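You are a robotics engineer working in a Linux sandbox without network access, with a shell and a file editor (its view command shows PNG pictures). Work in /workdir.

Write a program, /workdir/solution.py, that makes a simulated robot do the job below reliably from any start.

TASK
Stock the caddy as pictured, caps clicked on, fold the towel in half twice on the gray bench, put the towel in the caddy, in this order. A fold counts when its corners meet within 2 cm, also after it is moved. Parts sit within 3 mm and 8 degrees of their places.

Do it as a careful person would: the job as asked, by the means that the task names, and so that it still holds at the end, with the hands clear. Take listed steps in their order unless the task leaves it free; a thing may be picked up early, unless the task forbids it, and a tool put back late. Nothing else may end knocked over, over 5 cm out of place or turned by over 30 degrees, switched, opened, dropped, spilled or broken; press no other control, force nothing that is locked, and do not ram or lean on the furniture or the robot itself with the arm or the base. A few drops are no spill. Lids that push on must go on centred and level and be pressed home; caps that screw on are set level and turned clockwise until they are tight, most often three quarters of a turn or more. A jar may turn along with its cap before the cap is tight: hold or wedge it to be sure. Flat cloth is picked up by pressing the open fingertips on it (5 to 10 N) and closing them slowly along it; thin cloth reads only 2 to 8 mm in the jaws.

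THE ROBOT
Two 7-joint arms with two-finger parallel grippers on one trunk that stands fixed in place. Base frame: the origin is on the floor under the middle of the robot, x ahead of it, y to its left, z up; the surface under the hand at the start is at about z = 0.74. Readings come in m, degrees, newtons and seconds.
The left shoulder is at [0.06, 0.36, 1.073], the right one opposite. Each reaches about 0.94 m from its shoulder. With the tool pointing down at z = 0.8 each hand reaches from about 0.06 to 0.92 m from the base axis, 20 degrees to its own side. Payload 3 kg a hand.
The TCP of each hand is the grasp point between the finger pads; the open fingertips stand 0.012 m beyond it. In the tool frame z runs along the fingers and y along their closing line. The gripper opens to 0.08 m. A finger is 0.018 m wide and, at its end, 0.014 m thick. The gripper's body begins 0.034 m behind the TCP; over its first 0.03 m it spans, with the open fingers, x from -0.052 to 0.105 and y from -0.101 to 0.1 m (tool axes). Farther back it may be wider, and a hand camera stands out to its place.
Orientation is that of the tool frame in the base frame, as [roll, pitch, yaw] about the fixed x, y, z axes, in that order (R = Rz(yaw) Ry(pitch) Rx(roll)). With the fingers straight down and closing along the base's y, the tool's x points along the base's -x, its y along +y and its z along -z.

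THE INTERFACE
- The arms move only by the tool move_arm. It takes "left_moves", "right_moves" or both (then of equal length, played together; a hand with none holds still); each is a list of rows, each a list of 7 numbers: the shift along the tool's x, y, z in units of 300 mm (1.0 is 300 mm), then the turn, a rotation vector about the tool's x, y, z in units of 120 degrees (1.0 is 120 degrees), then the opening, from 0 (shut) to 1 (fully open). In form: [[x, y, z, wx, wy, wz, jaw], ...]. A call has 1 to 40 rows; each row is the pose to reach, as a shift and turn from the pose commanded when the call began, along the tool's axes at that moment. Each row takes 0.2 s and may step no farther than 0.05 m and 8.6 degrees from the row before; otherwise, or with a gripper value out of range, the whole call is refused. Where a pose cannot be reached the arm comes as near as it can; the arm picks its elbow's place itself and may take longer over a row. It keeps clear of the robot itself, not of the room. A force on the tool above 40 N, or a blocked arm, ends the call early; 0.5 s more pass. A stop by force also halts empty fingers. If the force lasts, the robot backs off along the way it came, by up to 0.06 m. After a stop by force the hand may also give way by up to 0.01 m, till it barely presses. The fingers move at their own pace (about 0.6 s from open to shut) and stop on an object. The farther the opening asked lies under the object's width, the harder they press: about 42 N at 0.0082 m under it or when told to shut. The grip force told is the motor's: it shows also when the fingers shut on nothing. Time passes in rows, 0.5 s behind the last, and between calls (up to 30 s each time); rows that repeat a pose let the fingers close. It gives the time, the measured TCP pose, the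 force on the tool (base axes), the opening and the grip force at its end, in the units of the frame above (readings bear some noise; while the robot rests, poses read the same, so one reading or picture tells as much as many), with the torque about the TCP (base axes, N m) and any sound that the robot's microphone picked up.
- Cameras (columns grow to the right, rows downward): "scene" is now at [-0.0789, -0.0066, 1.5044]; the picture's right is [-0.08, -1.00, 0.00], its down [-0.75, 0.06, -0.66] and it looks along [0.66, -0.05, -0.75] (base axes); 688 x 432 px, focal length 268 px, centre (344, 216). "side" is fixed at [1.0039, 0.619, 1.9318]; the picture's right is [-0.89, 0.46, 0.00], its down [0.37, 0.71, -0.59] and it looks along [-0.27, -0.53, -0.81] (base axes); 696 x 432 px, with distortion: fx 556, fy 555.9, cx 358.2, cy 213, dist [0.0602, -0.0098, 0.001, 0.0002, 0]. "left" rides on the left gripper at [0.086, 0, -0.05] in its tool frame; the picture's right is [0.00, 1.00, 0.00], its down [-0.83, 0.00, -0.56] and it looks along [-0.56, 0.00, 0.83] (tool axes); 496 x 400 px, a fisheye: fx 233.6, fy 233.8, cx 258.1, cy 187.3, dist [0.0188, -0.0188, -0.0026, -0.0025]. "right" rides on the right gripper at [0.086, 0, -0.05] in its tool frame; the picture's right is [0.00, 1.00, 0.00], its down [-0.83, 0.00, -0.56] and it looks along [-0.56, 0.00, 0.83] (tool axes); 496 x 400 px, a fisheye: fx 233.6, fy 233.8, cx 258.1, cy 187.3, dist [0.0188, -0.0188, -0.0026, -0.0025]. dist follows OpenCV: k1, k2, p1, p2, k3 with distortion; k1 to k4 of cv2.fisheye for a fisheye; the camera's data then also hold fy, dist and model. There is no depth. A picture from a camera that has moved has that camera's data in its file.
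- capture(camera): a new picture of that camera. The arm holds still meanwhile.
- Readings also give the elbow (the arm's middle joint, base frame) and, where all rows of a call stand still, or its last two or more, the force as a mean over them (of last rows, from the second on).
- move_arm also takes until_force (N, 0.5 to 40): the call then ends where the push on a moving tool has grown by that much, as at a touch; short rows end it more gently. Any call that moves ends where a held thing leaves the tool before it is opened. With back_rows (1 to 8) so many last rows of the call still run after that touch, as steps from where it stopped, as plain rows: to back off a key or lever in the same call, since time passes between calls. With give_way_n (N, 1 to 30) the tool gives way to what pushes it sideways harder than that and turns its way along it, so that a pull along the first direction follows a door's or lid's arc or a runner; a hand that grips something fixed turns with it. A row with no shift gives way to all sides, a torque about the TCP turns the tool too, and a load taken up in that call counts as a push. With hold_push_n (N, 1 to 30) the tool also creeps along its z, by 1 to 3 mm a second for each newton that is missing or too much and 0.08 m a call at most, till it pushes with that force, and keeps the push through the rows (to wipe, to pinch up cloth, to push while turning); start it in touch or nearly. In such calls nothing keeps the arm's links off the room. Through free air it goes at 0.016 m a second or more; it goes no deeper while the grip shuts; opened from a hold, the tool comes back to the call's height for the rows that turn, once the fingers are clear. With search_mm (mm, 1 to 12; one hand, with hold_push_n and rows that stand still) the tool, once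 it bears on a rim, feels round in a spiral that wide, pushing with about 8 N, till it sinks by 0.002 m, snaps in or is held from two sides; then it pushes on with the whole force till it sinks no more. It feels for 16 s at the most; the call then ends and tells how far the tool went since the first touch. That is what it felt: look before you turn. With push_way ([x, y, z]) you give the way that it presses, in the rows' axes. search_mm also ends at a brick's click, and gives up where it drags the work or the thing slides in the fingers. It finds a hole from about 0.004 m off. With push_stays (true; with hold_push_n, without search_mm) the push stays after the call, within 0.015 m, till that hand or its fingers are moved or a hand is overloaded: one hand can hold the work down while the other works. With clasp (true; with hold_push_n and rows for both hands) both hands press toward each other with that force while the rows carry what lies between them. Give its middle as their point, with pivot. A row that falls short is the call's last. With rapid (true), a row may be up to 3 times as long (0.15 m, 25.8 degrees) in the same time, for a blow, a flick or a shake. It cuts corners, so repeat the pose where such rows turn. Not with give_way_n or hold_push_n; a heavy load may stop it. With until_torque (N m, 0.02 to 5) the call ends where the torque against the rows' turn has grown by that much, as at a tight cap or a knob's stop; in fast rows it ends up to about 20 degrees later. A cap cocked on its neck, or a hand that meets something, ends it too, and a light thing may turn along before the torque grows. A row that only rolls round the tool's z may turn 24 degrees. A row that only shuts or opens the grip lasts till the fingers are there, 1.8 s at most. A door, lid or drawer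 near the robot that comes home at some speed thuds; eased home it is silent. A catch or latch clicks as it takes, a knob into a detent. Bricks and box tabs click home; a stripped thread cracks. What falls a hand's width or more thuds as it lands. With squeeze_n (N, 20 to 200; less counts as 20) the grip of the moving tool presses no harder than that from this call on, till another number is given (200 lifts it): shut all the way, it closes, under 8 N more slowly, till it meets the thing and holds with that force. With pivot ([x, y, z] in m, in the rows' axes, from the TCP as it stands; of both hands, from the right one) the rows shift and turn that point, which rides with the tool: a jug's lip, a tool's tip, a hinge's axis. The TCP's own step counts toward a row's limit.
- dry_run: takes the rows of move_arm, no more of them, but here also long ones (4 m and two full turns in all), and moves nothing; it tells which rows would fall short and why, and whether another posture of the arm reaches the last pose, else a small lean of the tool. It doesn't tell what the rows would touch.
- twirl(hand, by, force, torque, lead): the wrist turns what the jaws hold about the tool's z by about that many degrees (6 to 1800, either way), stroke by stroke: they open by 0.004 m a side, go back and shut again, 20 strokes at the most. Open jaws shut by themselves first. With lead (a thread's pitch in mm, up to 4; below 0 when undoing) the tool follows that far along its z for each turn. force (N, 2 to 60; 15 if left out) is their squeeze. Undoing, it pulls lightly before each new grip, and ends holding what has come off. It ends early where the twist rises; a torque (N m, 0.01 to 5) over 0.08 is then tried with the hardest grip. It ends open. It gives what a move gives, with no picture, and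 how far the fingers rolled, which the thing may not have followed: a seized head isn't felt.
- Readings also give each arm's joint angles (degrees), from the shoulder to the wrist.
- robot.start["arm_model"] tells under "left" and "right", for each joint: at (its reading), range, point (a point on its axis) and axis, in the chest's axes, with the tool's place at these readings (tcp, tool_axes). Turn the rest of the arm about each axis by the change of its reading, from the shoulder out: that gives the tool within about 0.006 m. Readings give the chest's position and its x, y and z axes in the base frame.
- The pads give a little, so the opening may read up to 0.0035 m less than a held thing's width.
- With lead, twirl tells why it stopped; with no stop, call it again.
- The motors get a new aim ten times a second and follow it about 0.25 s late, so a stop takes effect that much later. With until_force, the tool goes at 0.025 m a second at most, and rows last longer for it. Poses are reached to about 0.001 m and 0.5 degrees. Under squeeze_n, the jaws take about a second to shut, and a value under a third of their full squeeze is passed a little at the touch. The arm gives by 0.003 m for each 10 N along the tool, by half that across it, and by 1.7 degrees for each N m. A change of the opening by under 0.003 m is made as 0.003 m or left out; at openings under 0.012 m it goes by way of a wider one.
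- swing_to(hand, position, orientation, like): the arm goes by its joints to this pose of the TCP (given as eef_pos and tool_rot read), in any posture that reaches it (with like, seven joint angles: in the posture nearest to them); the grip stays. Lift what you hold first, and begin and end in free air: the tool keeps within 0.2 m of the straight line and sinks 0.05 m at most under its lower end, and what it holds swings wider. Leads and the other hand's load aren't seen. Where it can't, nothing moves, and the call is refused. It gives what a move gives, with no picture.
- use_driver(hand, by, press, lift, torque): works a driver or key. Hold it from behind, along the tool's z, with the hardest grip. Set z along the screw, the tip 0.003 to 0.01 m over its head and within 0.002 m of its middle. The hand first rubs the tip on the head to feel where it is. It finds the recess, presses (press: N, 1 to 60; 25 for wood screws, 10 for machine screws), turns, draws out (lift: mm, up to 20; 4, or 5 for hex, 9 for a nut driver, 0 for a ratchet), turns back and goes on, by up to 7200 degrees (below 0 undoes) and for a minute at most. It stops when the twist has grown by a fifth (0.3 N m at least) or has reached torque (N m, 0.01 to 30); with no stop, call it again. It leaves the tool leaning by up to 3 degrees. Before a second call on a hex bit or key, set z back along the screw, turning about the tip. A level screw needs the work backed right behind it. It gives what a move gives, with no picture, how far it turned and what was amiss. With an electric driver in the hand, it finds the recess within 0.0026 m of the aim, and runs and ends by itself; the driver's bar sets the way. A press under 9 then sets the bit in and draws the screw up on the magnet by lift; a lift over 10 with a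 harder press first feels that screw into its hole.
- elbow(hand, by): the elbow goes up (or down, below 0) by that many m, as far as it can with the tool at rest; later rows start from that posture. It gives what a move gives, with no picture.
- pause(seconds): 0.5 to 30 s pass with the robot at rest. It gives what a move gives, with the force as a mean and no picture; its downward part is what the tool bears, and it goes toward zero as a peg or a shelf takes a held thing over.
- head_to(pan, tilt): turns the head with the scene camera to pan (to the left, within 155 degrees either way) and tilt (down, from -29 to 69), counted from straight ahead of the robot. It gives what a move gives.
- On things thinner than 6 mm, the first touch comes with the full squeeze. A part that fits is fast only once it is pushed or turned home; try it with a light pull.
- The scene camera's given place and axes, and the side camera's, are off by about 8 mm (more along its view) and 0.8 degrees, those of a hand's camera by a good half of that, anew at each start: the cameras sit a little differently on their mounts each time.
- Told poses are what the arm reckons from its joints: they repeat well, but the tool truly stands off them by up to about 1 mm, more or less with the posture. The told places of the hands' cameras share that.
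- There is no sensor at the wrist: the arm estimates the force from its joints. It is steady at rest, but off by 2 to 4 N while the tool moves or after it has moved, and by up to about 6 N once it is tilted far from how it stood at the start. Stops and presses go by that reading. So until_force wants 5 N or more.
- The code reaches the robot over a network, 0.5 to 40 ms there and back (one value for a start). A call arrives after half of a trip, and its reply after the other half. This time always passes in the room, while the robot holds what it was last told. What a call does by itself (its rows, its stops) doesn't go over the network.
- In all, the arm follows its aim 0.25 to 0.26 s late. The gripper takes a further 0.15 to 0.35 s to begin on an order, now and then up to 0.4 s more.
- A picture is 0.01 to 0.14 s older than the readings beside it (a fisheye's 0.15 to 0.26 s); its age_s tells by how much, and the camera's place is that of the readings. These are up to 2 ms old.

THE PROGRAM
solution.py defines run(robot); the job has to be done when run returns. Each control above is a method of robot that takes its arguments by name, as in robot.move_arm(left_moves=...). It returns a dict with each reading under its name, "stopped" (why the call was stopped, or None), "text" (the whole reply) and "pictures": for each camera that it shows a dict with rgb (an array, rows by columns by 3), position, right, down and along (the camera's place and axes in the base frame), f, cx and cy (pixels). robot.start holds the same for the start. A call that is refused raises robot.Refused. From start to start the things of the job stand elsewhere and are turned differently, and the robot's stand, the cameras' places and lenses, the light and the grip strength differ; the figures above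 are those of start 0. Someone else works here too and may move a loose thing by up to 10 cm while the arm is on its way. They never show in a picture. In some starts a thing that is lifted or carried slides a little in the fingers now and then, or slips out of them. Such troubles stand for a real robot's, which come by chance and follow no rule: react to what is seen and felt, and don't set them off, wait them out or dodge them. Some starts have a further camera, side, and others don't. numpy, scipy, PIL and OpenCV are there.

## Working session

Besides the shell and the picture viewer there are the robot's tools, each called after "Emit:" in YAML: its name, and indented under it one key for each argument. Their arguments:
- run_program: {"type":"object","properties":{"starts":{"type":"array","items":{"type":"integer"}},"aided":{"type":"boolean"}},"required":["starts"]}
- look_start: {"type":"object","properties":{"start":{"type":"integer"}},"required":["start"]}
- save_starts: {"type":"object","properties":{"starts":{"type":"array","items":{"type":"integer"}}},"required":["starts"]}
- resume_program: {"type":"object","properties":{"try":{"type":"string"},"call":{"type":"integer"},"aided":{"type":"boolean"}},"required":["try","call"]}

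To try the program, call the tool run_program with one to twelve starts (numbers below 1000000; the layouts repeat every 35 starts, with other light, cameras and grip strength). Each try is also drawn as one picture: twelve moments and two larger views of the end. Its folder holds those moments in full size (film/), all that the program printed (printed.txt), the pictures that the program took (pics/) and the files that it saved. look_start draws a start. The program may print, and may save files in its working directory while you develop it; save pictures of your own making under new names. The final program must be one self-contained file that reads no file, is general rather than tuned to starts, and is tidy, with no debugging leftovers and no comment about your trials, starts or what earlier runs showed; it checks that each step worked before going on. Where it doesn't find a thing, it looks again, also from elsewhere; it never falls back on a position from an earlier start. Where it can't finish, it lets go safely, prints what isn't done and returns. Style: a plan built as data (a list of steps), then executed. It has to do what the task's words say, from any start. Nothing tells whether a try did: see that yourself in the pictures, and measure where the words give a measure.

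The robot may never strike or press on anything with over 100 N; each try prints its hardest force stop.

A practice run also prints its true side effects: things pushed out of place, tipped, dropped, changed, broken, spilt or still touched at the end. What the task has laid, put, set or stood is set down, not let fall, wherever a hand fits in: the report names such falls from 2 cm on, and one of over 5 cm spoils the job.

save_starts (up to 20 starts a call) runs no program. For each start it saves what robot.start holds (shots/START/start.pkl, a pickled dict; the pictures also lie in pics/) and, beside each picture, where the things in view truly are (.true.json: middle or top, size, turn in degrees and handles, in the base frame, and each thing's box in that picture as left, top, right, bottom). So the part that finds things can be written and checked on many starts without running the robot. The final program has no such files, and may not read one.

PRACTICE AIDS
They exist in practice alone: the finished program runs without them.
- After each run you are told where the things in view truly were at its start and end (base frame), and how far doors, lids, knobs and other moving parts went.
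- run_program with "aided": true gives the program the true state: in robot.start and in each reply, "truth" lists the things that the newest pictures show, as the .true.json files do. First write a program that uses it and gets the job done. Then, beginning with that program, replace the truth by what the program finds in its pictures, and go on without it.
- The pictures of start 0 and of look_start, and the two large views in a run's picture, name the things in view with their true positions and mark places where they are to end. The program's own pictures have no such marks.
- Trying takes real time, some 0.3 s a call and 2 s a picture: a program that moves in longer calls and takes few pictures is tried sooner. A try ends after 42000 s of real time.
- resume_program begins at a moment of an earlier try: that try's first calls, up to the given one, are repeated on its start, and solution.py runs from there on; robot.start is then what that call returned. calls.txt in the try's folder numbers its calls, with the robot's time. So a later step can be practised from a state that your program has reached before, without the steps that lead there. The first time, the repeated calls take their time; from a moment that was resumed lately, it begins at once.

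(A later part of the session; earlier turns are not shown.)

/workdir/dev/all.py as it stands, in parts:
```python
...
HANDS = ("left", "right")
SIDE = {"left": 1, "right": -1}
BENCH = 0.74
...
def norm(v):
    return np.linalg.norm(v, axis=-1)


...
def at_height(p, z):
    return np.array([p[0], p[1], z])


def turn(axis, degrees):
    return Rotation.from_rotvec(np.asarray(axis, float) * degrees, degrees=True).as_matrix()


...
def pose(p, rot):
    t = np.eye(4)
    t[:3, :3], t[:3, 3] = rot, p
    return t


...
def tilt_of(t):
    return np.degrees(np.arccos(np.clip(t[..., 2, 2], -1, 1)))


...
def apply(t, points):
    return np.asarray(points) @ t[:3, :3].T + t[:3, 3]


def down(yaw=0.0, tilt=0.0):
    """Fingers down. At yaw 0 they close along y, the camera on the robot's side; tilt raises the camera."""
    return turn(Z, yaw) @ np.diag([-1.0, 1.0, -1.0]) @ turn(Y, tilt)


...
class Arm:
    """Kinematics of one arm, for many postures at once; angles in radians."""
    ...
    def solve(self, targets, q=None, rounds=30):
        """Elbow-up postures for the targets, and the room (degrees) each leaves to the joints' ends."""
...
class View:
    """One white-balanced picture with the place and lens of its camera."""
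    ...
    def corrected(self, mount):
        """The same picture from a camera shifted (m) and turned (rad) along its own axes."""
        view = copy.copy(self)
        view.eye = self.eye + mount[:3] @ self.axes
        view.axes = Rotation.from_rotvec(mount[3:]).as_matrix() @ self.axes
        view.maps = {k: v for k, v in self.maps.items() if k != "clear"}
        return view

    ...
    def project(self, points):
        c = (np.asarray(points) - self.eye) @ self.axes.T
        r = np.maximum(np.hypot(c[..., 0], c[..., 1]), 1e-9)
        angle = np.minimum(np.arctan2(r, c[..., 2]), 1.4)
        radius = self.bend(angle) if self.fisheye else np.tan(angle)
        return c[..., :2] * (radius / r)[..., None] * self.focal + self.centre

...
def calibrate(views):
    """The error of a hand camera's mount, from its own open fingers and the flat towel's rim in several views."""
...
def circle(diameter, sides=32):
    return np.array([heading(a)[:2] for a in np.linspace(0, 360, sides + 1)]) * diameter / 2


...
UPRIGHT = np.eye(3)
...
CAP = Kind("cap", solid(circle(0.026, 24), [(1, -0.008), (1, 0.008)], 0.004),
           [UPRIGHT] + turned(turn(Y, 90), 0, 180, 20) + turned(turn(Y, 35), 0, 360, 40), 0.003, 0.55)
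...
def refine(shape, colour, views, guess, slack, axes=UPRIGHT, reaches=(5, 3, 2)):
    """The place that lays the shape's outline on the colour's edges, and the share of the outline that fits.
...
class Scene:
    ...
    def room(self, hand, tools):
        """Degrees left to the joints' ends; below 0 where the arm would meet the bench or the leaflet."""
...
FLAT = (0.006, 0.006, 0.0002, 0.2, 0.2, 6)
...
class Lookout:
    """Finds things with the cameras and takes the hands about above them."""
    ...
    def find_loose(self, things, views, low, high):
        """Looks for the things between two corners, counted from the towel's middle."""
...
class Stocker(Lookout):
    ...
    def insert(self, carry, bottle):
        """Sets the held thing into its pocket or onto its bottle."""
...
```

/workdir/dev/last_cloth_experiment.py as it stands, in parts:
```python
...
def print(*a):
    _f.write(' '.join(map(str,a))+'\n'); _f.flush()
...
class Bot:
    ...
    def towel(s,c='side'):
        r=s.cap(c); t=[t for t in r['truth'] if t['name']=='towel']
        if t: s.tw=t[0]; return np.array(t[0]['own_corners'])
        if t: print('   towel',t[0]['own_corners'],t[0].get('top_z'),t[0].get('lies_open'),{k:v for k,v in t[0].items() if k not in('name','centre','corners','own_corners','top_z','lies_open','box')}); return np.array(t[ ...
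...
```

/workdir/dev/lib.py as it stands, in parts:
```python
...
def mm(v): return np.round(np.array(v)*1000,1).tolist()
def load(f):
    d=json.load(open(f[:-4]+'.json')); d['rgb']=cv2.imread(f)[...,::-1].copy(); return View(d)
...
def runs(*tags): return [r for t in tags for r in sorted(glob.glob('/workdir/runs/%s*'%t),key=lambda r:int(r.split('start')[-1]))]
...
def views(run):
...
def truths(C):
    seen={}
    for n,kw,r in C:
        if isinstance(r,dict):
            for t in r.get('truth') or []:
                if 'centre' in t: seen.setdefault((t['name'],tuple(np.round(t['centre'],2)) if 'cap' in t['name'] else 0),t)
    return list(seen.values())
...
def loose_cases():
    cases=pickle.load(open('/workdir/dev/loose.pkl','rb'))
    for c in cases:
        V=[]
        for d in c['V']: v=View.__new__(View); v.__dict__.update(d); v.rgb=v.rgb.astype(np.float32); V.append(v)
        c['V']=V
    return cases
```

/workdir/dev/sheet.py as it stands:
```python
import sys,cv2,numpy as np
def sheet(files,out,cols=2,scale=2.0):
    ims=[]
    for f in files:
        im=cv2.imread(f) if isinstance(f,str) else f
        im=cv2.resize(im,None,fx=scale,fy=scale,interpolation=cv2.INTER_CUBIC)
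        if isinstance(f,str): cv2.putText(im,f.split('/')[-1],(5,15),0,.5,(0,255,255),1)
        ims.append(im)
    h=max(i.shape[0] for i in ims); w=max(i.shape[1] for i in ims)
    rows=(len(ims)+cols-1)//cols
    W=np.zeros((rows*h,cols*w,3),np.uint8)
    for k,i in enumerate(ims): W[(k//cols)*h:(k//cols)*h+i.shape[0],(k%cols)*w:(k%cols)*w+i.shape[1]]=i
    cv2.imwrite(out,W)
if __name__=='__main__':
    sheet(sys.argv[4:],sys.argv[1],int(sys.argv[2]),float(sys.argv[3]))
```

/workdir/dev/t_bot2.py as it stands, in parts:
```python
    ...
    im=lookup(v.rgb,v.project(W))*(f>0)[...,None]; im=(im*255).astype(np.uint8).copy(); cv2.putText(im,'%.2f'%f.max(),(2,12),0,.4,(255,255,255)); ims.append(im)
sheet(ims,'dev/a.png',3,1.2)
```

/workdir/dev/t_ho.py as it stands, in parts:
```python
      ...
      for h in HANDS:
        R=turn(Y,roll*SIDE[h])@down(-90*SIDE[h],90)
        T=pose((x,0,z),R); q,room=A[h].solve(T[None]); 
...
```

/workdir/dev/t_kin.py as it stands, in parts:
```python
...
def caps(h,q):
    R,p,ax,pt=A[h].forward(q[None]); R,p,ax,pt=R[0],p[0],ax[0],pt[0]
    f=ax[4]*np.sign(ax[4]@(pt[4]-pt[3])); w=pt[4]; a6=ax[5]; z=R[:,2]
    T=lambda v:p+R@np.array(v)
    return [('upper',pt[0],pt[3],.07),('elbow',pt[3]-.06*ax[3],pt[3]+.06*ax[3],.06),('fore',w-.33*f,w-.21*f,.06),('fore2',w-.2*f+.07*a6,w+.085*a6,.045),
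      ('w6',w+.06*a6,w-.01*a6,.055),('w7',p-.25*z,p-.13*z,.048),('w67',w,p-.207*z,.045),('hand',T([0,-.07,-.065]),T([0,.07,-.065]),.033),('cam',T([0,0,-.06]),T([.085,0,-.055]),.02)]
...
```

```bash
cd /workdir; sed -i 's/down(-90\*SIDE\[h\],90)/down(90*SIDE[h],90)/' dev/t_ho.py; python dev/t_ho.py; cat > dev/t_ho2.py <<'E'
exec(open('/workdir/dev/lib.py').read())
d=pickle.load(open('/workdir/shots/0/start.pkl','rb')); A={h:Arm(d,h) for h in HANDS}
# giver/taker with camera down
for x in (.35,.42,.5):
  for z in (1.0,):
    out=[]
    for roll in (-135,-90,-45,0,45,90,135,180):
      for h in ('left',):
        R=turn(Y,roll*SIDE[h])@down(90*SIDE[h],90)
        T=pose((x,0,z),R); q,room=A[h].solve(T[None]); 
        out.append('%s%d:%.0f j7 %d'%(h[0],roll,room[0],np.degrees(q[0][6])))
    print(x,z,*out)
E
python dev/t_ho2.py
```

```text
[-164.  -99. -164.    6. -164.  -33. -209.] [164.  99. 164. 174. 164. 179. 119.]
[-164.  -99. -164.    6. -164.  -33. -209.] [164.  99. 164. 174. 164. 179. 119.]
0.35 0.95 l-45:35 [22, 6, 8, 157, 118, 81, -30] r-45:-91 [27, 6, 2, 157, 119, 81, -300] l45:2 [120, -97, -122, 157, -59, -12, -199] r45:35 [27, 6, 2, 157, 119, 81, -30]
0.35 1.05 l-45:9 [126, -75, -109, 157, -70, -24, 105] r-45:-77 [41, -13, -9, 159, 117, 71, -286] l45:8 [126, -74, -109, 157, -71, -25, -164] r45:29 [41, -13, -9, 159, 117, 71, -16]
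0.42 0.95 l-45:51 [25, 13, 0, 146, 113, 81, -26] r-45:-87 [24, 13, 0, 146, 113, 81, -296] l45:-87 [25, 13, 0, 146, 113, 81, -296] r45:51 [25, 13, 0, 146, 113, 81, -26]
0.42 1.05 l-45:50 [26, -4, 0, 149, 112, 76, -13] r-45:-74 [26, -4, 0, 149, 112, 76, -283] l45:-74 [26, -4, 0, 149, 112, 76, -283] r45:50 [26, -4, 0, 149, 112, 76, -13]
0.5 0.95 l-45:55 [21, 21, 0, 133, 109, 81, -21] r-45:-82 [20, 21, 0, 133, 109, 81, -291] l45:-82 [21, 21, 0, 133, 109, 81, -291] r45:55 [21, 21, 0, 133, 109, 81, -21]
0.5 1.05 l-45:57 [21, 7, 0, 136, 107, 77, -10] r-45:-71 [21, 7, 0, 136, 107, 77, -280] l45:-71 [21, 7, 0, 136, 107, 77, -280] r45:57 [21, 7, 0, 136, 107, 77, -10]
[[-0.  1. -0.]
 [ 0.  0.  1.]
 [ 1.  0. -0.]]
0.35 1.0 l-135:13 j7 3 l-90:13 j7 47 l-45:13 j7 92 l0:-55 j7 -179 l45:13 j7 -176 l90:13 j7 -132 l135:13 j7 -87 l180:-55 j7 0
0.42 1.0 l-135:51 j7 -109 l-90:51 j7 -64 l-45:51 j7 -19 l0:-53 j7 -170 l45:-81 j7 -289 l90:-36 j7 -244 l135:9 j7 -199 l180:-53 j7 9
0.5 1.0 l-135:56 j7 -105 l-90:56 j7 -60 l-45:56 j7 -15 l0:-50 j7 -159 l45:-76 j7 -285 l90:-31 j7 -240 l135:14 j7 -195 l180:-50 j7 20
```

```bash
cd /workdir; cat dev/mkcaps.py; cat dev/t_survey.py; ls -la dev/*.pkl; for s in 0 7 9 25; do echo == $s; dev/brief.sh 047_start$s | head -24 | cut -c1-220; done
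```

```text
exec(open('/workdir/dev/lib.py').read())
cases=[]
for run in runs('046','047'):
    V,C=views(run); M={h:calibrate([v for v in V if v.hand==h][:6]) for h in HANDS}; V=[v.corrected(M[v.hand]) for v in V]; T=truths(C)
    bd=[t for t in T if t['name']=='care goods board'][0]; tw0=[t for t in T if t['name']=='towel'][0]; mine=[]
    for v in V[12:]:
        for t in v.truth:
            if t['name'] in NAMES and 'centre' in t and v.opening>.03 and norm(v.project(t['centre'])-[258,170])<60 and norm(v.eye-t['centre'])<.235 and norm(v.tool[:3,3]-t['centre'])>.07 and t['centre'][1]>tw0['centre'][1]-.2:
                key=(t['name'],tuple(np.round(np.array(t['centre'])*300)),t['tilt']//10)
                if mine and mine[-1]['key']==key and len(mine[-1]['V'])<3 and v.no-mine[-1]['V'][-1].no<=4: mine[-1]['V'].append(v)
                else: mine.append(dict(key=key,V=[v],t=t,tw=([u for u in v.truth if u['name']=='towel']+[tw0])[0],bd=bd,run=run.split('/')[-1].replace('_start','/'),start={k:C[0][2][k] for k in C[0][2] if k!='pictures'}))
    mine=[c for c in mine if len(c['V'])>1]; seen={}
    for c in mine:
        k=(c['t']['name'],c['t']['tilt']//30,tuple(np.round(np.array(c['t']['centre'])*12)))
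        if k not in seen: seen[k]=1; cases.append(c)
for c in cases:
    for v in c['V']: v.maps={}; v.rgb=v.rgb.astype(np.float16)
pickle.dump([{**c,'V':[v.__dict__ for v in c['V']]} for c in cases],open('dev/loose.pkl','wb')); print(len(cases),[(i,c['run'],c['t']['tilt']) for i,c in enumerate(cases) if 'cap' in c['t']['name']])
exec(open('/workdir/dev/lib.py').read())
class R: pass
exec(open('/workdir/dev/spy.py').read().split('TRUE=')[1].split('_refine=')[0].join(['TRUE=','']))
for run in runs(*sys.argv[1:]):
    V,C=views(run); L=[v for v in V if v.hand=='left'][:6]; Rr=[v for v in V if v.hand=='right'][:6]
    r=R(); r.start=C[0][2]; j=Lookout(r); T=truths(C[:33]); s=R(); s.truth=T; SPY[:]=[s]
    j.scene.middle=at_height([t for t in T if t['name']=='towel'][0]['centre'],BENCH); j.tour=lambda t:{'left':L,'right':Rr}; j.survey()
    print(run[-10:],' | '.join(err(t.name,t.place).split(' ',2)[2]+('±%d'%t.doubt if t.doubt else '') for t in j.scene.goods))
-rw-r--r-- 1 agent agent 128725338 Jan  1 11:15 dev/bot.pkl
-rw-r--r-- 1 agent agent 153950185 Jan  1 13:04 dev/loose.pkl
-rw-r--r-- 1 agent agent      2461 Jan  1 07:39 dev/mounts.pkl
-rw-r--r-- 1 agent agent      1299 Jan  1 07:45 dev/mounts2.pkl
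== 0
== 047_start0
#31 t34 SURVEY  tub e[0.0,-3.4,0.1] t0/0 [#31 pol l 15>0 →90] [#52 pol r 50>40 →0] 
  #63 grip q0.79 d[2.2,0.1,1.8] 3.2° guess e[1.1,-0.5,2.8] t0/1 y-136 w 0.0346
 [#73 pol r LAST] 
  #86 grip q0.75 d[-5.9,0.3,3.4] 6.7° guess e[1.7,-4.8,3.8] t1/5 y-1 w 0.0346
 [#103 cle r LAST] [#124 fir r LAST] SNAP [#142 sec l 30>30 →180] 
  #146 pick q0.37 d[0.7,1.4,-0.0] 0.0° first cap e[1.2,2.0,-0.0] t180/180
 [#152 sec l 30>30 →180] 
  #155 pick q0.39 d[0.7,2.3,-0.0] 0.0° first cap e[1.2,2.3,-0.0] t180/180
  #162 grip q0.86 d[-3.7,0.5,-1.9] 2.2° guess e[1.0,2.3,0.1] t180/179 w 0.025
 [#175 sec r 0>0 →180] 
  #199 t353 TROUBLE the second cap is not where it was
#230 t393 SURVEY  second cap e[-0.4,-0.8,3.5] t90/179 | tub e[-0.2,-3.4,0.0] t0/0 
  #240 t416 TROUBLE the second cap is not where it was
#271 t455 SURVEY  second cap e[-0.4,-0.5,3.5] t90/179 | tub e[-0.4,-3.3,0.1] t0/0 
  #278 t473   around second cap e[-0.4,0.6,-0.1] t147/179 ±0
 [#278 sec l 12>45 →90] 
  #282 pick q0.44 d[1.2,-7.3,-0.0] 0.8° first cap e[0.8,-6.7,-0.1] t147/179
 [#291 sec r 0>0 →180] 
  #315 t543   around second cap e[-1.0,-0.8,-1.5] t167/179 ±0
 [#315 sec l 3>3 →173] 
  #319 pick q0.36 d[-0.6,0.4,-0.0] 0.6° first cap e[-1.6,-0.4,-1.5] t167/179
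 [#328 sec r 0>0 →180] 
  #339 grip q0.92 d[-2.5,0.1,-1.3] 0.5° guess e[0.7,-0.4,-2.4] t180/179 w 0.0246
== 7
== 047_start7
#31 t32 SURVEY  [#31 pol l 15>75 →0] [#52 pol r LAST] [#73 cle r 45>45 →0] [#93 cle r LAST] 
  #106 grip q0.53 d[1.1,-0.1,0.2] 1.2° guess e[1.5,3.1,0.8] t0/4 y1 w 0.0343
 [#113 fir r LAST] SNAP [#131 sec l 5>5 →180] 
  #144 t232 TROUBLE the second cap is not in the grip
  #145 t233 stopped in row 1 (left hand): the held thing left the tool
#175 t267 SURVEY  [#175 sec l 0>0 →180] [#199 sec l 0>0 →180] [#219 sec l 0>0 →180] [#242 sec l 0>0 →180] 
  #252 grip q0.91 d[-0.6,-0.1,-2.3] 3.3° guess e[-0.1,-0.7,-2.3] t180/174 w 0.0253
 [#262 sec r 11>51 →104] 
  #283 t452   around second cap e[-0.1,1.2,-1.5] t167/180 ±0
 [#283 sec l 22>55 →90] 
  #287 pick q0.76 d[-1.7,1.5,0.0] 0.3° first cap e[-1.8,2.7,-1.5] t167/180
  #294 grip q0.86 d[-0.3,-0.7,-0.4] 13.0° guess e[0.2,1.0,-2.4] t90/103 w 0.0251
 [#304 sec l 0>0 →180] [#327 sec l 0>0 →180] 
  #350 t586   around second cap e[0.7,3.0,3.0] t90/173 ±180
  #350 t586 TROUBLE the second cap cannot be brought to its seat
#381 t626 SURVEY  [#381 sec r 6>56 →104] [#402 sec l 0>0 →180] [#423 sec r 6>56 →104] 
  #444 t744   around second cap e[0.7,-0.0,-1.0] t90/104 ±0
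 [#444 sec l 0>0 →90] 
  #448 pick q0.62 d[-0.8,1.6,0.0] 0.3° first cap e[-0.0,1.6,-1.0] t90/104
  #455 grip q0.85 d[-4.7,-0.0,-0.9] 1.1° guess e[-0.1,2.5,-0.9] t90/104 w 0.0253
  #465 t778   around second cap e[-0.7,1.4,-3.0] t20/105 ±0
 [#465 sec r LAST] 
  #469 pick q0.71 d[0.6,-1.1,0.1] 10.5° first cap e[-0.1,0.3,-3.0] t20/105
== 9
== 047_start9
#31 t33 SURVEY  tub e[-5.6,-4.5,0.1] t0/0 [#31 pol r 45>45 →0] [#52 pol r LAST] 
  #68 t108 search: [0.0, -0.0007, -0.0174] sank
 [#73 cle l 0>0 →90] [#94 cle r 57>45 →0] [#115 cle r LAST] 
  #131 t219 search: [0.0005, 0.0008, -0.0172] sank
 [#136 fir r LAST] SNAP [#154 sec r 0>0 →180] [#174 sec r 0>0 →180] [#194 sec l 0>0 →180] [#215 sec r 0>0 →180] [#236 sec r 0>0 →180] [#256 sec l 0>0 →180] [#277 sec l 0>0 →180] [#297 sec r 0>0 →180] 
  #318 t524 TROUBLE the second cap cannot be brought to its seat
#349 t564 SURVEY  tub e[-5.3,-4.4,0.1] t0/0 [#349 sec l 0>0 →180] 
  #353 pick q0.81 d[0.4,-1.6,-0.0] 3.0° first cap e[-1.5,-2.6,-0.0] t180/180
 [#370 sec l 0>0 →180] [#390 sec l 0>0 →180] [#410 sec r 0>0 →180] [#431 sec r 0>0 →180] [#451 sec r 0>0 →180] [#471 sec r 0>0 →180] [#491 sec r 0>0 →180] 
  #511 t829 TROUBLE the second cap cannot be brought to its seat
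#542 t869 SURVEY  tub e[-5.5,-4.6,0.1] t0/0 [#542 sec r 0>0 →180] [#563 sec r 0>0 →180] [#583 sec l 0>0 →180] [#604 sec l 0>0 →180] 
  #614 grip q0.92 d[-2.0,-0.7,-0.5] 0.3° guess e[-0.0,-2.7,-0.2] t180/180 w 0.0254
 [#624 sec r 0>0 →180] [#645 sec r 0>0 →180] [#665 sec r 0>0 →180] [#685 sec r 0>0 →180] 
  #705 t1144 TROUBLE the second cap cannot be brought to its seat
#736 t1183 SURVEY  tub e[-5.3,-4.4,0.1] t0/0 [#736 sec l 0>0 →180] [#757 sec l 0>0 →180] 
  #760 pick q0.78 d[0.2,-1.2,-0.0] 2.0° first cap e[-1.3,-2.7,-0.0] t180/180
  #767 grip q0.92 d[-1.5,-0.6,-0.4] 0.8° guess e[0.3,-2.7,-0.3] t180/180 w 0.0254
 [#777 sec r 0>0 →180] [#798 sec l 0>0 →180] [#819 sec l 0>0 →180] 
  #822 pick q0.84 d[0.5,-1.2,-0.0] 1.8° first cap e[-1.1,-2.5,-0.0] t180/180
 [#839 sec l 0>0 →180] 
  #842 pick q0.79 d[0.6,-1.2,-0.1] 1.8° first cap e[-0.6,-2.3,-0.1] t180/180
  #849 grip q0.92 d[-0.9,-0.9,0.1] 0.5° guess e[0.8,-2.7,0.2] t180/180 w 0.0251
 [#859 sec l 0>0 →180] [#879 sec r 0>0 →180] 
== 25
== 047_start25
#31 t33 SURVEY  [#38 pol r LAST] [#65 cle r LAST] [#85 fir l 0>0 →180] 
  #89 pick q0.34 d[-2.3,2.5,0.0] 1.7° first cap e[-2.1,2.4,0.0] t180/180
 [#98 fir l 0>0 →180] 
  #101 pick q0.38 d[-2.6,2.8,0.0] 0.1° first cap e[-2.9,2.3,0.0] t180/180
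 [#110 fir l 0>0 →180] 
  #113 pick q0.37 d[-2.8,2.8,0.0] 0.4° first cap e[-3.2,2.4,0.0] t180/180
 [#122 fir l 0>0 →180] 
  #132 grip q0.91 d[-6.5,-0.0,-0.2] 0.6° guess e[-1.1,2.6,-0.5] t180/180 w 0.0252
  #142 t237   around first cap e[-0.4,-0.3,2.2] t138/180 ±0
 [#142 fir l 13>35 →90] 
  #145 pick q0.50 d[-1.4,-3.6,0.0] 1.4° first cap e[-1.9,-3.9,2.2] t138/180
  #152 grip q0.76 d[-0.8,0.3,6.3] 12.3° guess e[-2.5,-4.4,-1.7] t90/133 w 0.0252
  #165 t280   around first cap e[-0.9,-0.2,1.9] t152/180 ±0
 [#165 fir l 22>40 →90] 
  #168 pick q0.39 d[0.2,-0.5,-0.0] 5.8° first cap e[-0.7,-0.7,1.9] t152/180
  #175 grip q0.59 d[-1.7,0.0,3.5] 3.3° guess e[-1.3,-1.5,-0.7] t90/118 w 0.0252
 [#185 fir l 0>0 →180] 
  #195 grip q0.91 d[-6.8,-0.3,-0.1] 0.1° guess e[-0.9,2.8,-0.9] t180/180 w 0.0252
 [#205 fir l 0>0 →180] 
  #225 t373 TROUBLE the first cap cannot be brought to its seat
#256 t409 SURVEY  [#256 fir r LAST] SNAP [#275 sec l 0>0 →180] 
  #286 grip q0.91 d[-7.1,-0.3,0.3] 0.1° guess e[-1.4,2.5,-0.5] t180/179 w 0.0252
 [#296 sec l 0>0 →180] 
```

```bash
cd /workdir; ls runs | awk -F_ '{a[$1]=a[$1]" "substr($2,6)} END{for(k in a)print k,a[k]}' | sort | tail -14; du -sh runs; df -h /workdir | tail -1; cat > dev/t_cap.py <<'E'
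exec(open('/workdir/dev/lib.py').read())
class R: pass
def lookout(c):
    r=R(); r.start=c['start']; j=Lookout(r); S=j.scene
    S.middle=at_height(c['tw']['centre'],BENCH); S.towel.place=pose(c['tw']['centre'],UPRIGHT); S.board.place=pose(c['bd']['centre'],turn(Z,c['bd']['yaw']+90)); return j
if __name__=='__main__':
  for i,c in enumerate(loose_cases()):
    if 'cap' not in c['t']['name']: continue
    j=lookout(c); th=j.scene.goods[2]; p=np.array(c['t']['centre']); corner=(p-j.scene.middle)[:2]; t0=time.time()
    j.find_loose([th],c['V'],corner-.03,corner+.03)
    if th.place is None: print(i,c['run'],'None',c['t']['tilt']); continue
    q=refine(CAP.shape,'black',c['V'],th.place,FLAT)[1]
    print(i,c['run'],len(c['V']),mm(th.place[:3,3]-p),'t%.0f/%d'%(tilt_of(th.place),c['t']['tilt']),'±%d q%.2f %.1fs'%(th.doubt,q,time.time()-t0))
E
python dev/t_cap.py
```

```text
034  126 161 196 231 56 91
035  126 161 196 231 266 301 336 371 406 441 56 91
036  126 161 196 231 56 91
037  126 161 196 231 56 91
038  40 41 42
039  44 49 51 58 59 60 64 65 67 69 70 77
040  102 104 79 94 95 99
041  33
042  2 4 5
043  10 13 17 2 39 4
044  2 20 4
045  4
046  2 20 5 6 7
047  0 22 25 31 7 9
3.1G	runs
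/dev/vda        252G  5.0G   77G   7% /
6 046/6 3 [0.3, 1.0, 0.0] t0/0 ±0 q0.91 0.2s
7 046/6 3 [-0.7, 0.3, 0.0] t90/90 ±0 q0.57 0.2s
8 046/6 2 [0.3, 1.3, 0.0] t0/0 ±0 q0.95 0.1s
11 046/7 2 [-0.3, 0.5, 0.0] t0/180 ±180 q0.86 0.1s
12 046/7 2 [0.7, 1.6, -1.0] t0/175 ±180 q0.60 0.1s
13 046/7 3 [1.8, 2.3, -4.1] t180/180 ±0 q0.70 0.2s
14 046/20 2 [-0.2, -1.0, 0.0] t0/0 ±0 q0.79 0.2s
19 047/0 None 180
20 047/0 3 [0.3, -0.3, -1.0] t180/179 ±0 q0.48 0.2s
21 047/0 3 [0.6, -1.1, 0.0] t90/90 ±0 q0.80 0.2s
22 047/0 3 [0.8, -1.0, -1.0] t90/90 ±180 q0.69 0.3s
25 047/7 3 [-0.5, 1.4, -1.0] t180/173 ±0 q0.54 0.3s
26 047/7 3 [0.2, -0.4, -2.0] t180/180 ±0 q0.72 0.3s
27 047/7 3 [0.0, 0.0, 0.0] t180/180 ±0 q0.84 0.3s
28 047/7 3 [0.3, 0.6, -1.0] t90/104 ±0 q0.58 0.3s
32 047/9 3 [-0.6, -0.3, 0.0] t180/180 ±0 q0.75 0.2s
36 047/22 3 [0.0, -0.1, 0.0] t0/0 ±0 q0.87 0.2s
39 047/25 3 [-0.2, 0.2, 0.0] t180/180 ±0 q0.57 0.2s
40 047/25 3 [0.2, -0.8, 0.0] t180/180 ±0 q0.71 0.2s
41 047/25 3 [-0.9, -0.2, 1.8] t152/180 ±0 q0.67 0.3s
45 047/31 3 [0.7, 0.3, 0.0] t0/0 ±0 q0.71 0.3s
46 047/31 3 [0.7, 0.2, 0.0] t0/0 ±0 q0.96 0.3s
```

```bash
cd /workdir; cat > dev/mkcaps2.py <<'E'
exec(open('/workdir/dev/lib.py').read())
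cases=[]
def pack(v):
    d=dict(v.__dict__); d['maps']={}; d['rgb']=cv2.imencode('.png',(v.rgb*255+.5).astype(np.uint8))[1]; d.pop('truth',None); return d
for run in runs('038','039','040','041','042','043','044','046','047'):
    try: V,C=views(run)
    except Exception as e: print(run,'skip'); continue
    if len(V)<12 or not V[0].truth: print(run,'few',len(V)); continue
    M={h:calibrate([v for v in V if v.hand==h][:6]) for h in HANDS}; V=[v.corrected(M[v.hand]) for v in V]; T=truths(C[:33])
    bd=[t for t in T if t['name']=='care goods board'][0]; tw0=[t for t in T if t['name']=='towel'][0]; mine=[]
    base=dict(bd=bd,run=run.split('/')[-1].replace('_start','/'),start={k:C[0][2][k] for k in C[0][2] if k!='pictures'})
    cases.append(dict(base,kind='survey',V=[pack(v) for v in V[:12] if v.hand=='left'],T=[t for t in T if 'cap' in t['name']],tw=tw0))
    for v in V[12:]:
        for t in v.truth:
            if 'cap' in t['name'] and 'centre' in t and v.opening>.03 and norm(v.project(t['centre'])-[258,190])<90 and norm(v.eye-t['centre'])<.26 and norm(v.tool[:3,3]-t['centre'])>.07 and t['centre'][1]>tw0['centre'][1]-.2:
                key=(tuple(np.round(np.array(t['centre'])*300)),t['tilt']//10); kind='around' if v.opening>.07 else 'pick'
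                if mine and mine[-1]['key']==key and mine[-1]['kind']==kind=='around' and len(mine[-1]['V'])<3 and v.no-mine[-1]['no']<=4: mine[-1]['V'].append(pack(v)); mine[-1]['no']=v.no
                else: mine.append(dict(base,key=key,kind=kind,no=v.no,V=[pack(v)],T=[t],tw=([u for u in v.truth if u['name']=='towel']+[tw0])[0]))
    mine=[c for c in mine if len(c['V'])>1 or c['kind']=='pick']; seen={}
    for c in mine:
        k=(c['kind'],c['T'][0]['tilt']//30,tuple(np.round(np.array(c['T'][0]['centre'])*30))); seen[k]=seen.get(k,0)+1
        if seen[k]<=2: cases.append(c)
pickle.dump(cases,open('dev/caps.pkl','wb')); print({k:sum(c['kind']==k for c in cases) for k in('survey','around','pick')})
E
python dev/mkcaps2.py; cat >> dev/lib.py <<'E'
def cap_cases(kind):
    for i,c in enumerate(pickle.load(open('/workdir/dev/caps.pkl','rb'))):
        if c['kind']!=kind: continue
        V=[]
        for d in c['V']: v=View.__new__(View); v.__dict__.update(d); v.maps={}; v.rgb=cv2.imdecode(d['rgb'],1).astype(np.float32)/255; V.append(v)
        c['V']=V; c['i']=i; yield c
def cap_true(t): return pose(t['centre'],turn(Z,t['yaw']-90)@turn(Y,t['tilt']))
class R: pass
def lookout(c):
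    r=R(); r.start=c['start']; j=Lookout(r); S=j.scene
    S.middle=at_height(c['tw']['centre'],BENCH); S.towel.place=pose(c['tw']['centre'],UPRIGHT); S.board.place=pose(c['bd']['centre'],turn(Z,c['bd']['yaw']+90)); return j
E
```

```text
/workdir/runs/041_start33 few 0Traceback (most recent call last):
  File "/workdir/dev/mkcaps2.py", line 9, in <module>
    M={h:calibrate([v for v in V if v.hand==h][:6]) for h in HANDS}; V=[v.corrected(M[v.hand]) for v in V]; T=truths(C[:33])
         ~~~~~~~~~^^^^^^^^^^^^^^^^^^^^^^^^^^^^^^^^^
  File "/workdir/dev/all.py", line 344, in calibrate
    fingers = views[0].corrected(np.zeros(6))
              ~~~~~^^^
IndexError: list index out of range
```

```bash
cd /workdir; sed -i "s/if len(V)<12 or not V\[0\].truth:/if min(sum(v.hand==h for v in V[:12]) for h in HANDS)<6 or not V[0].truth:/" dev/mkcaps2.py; python dev/mkcaps2.py; ls -la dev/caps.pkl
```

```text
/workdir/runs/041_start33 few 0
/workdir/runs/043_start2 few 12
/workdir/runs/043_start4 few 24
/workdir/runs/043_start10 few 24
/workdir/runs/043_start13 few 24
/workdir/runs/043_start17 few 24
/workdir/runs/043_start39 few 24
{'survey': 38, 'around': 32, 'pick': 68}
-rw-r--r-- 1 agent agent 90444874 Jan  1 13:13 dev/caps.pkl
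```

```bash
cd /workdir; cat > dev/t_capz.py <<'E'
exec(open('/workdir/dev/lib.py').read())
ims=[]
def ring(v,T,d,z): return v.project(apply(T,np.insert(circle(d,24),2,z,1)))
cs=[c for k in('around','pick') for c in cap_cases(k)]
cs=[c for c in cs if c['T'][0]['tilt']>150][::4][:14]+[c for c in cs if 45<c['T'][0]['tilt']<150][::2][:5]+[c for c in cs if c['T'][0]['tilt']<45][::5][:5]
for c in cs:
    v=c['V'][0]; t=c['T'][0]; p=v.project(t['centre']).astype(int); s=np.s_[p[1]-30:p[1]+30,p[0]-30:p[0]+30]
    im=cv2.resize((v.rgb[s][...,::-1]**.7*255).astype(np.uint8),None,fx=3,fy=3,interpolation=cv2.INTER_CUBIC); T=cap_true(t)
    for d,z in((.026,-.008),(.0185,-.008),(.026,.008)):
        for a in ring(v,T,d,z): cv2.circle(im,tuple((((a-p+30)+.5)*3).astype(int).tolist()),0,(255,0,255))
    cv2.putText(im,'%d %s %d'%(c['i'],c['run'],t['tilt']),(2,12),0,.4,(0,255,0)); ims.append(im)
sheet(ims,'dev/a.png',6,1)
E
python dev/t_capz.py
```

```text
(no output)
```

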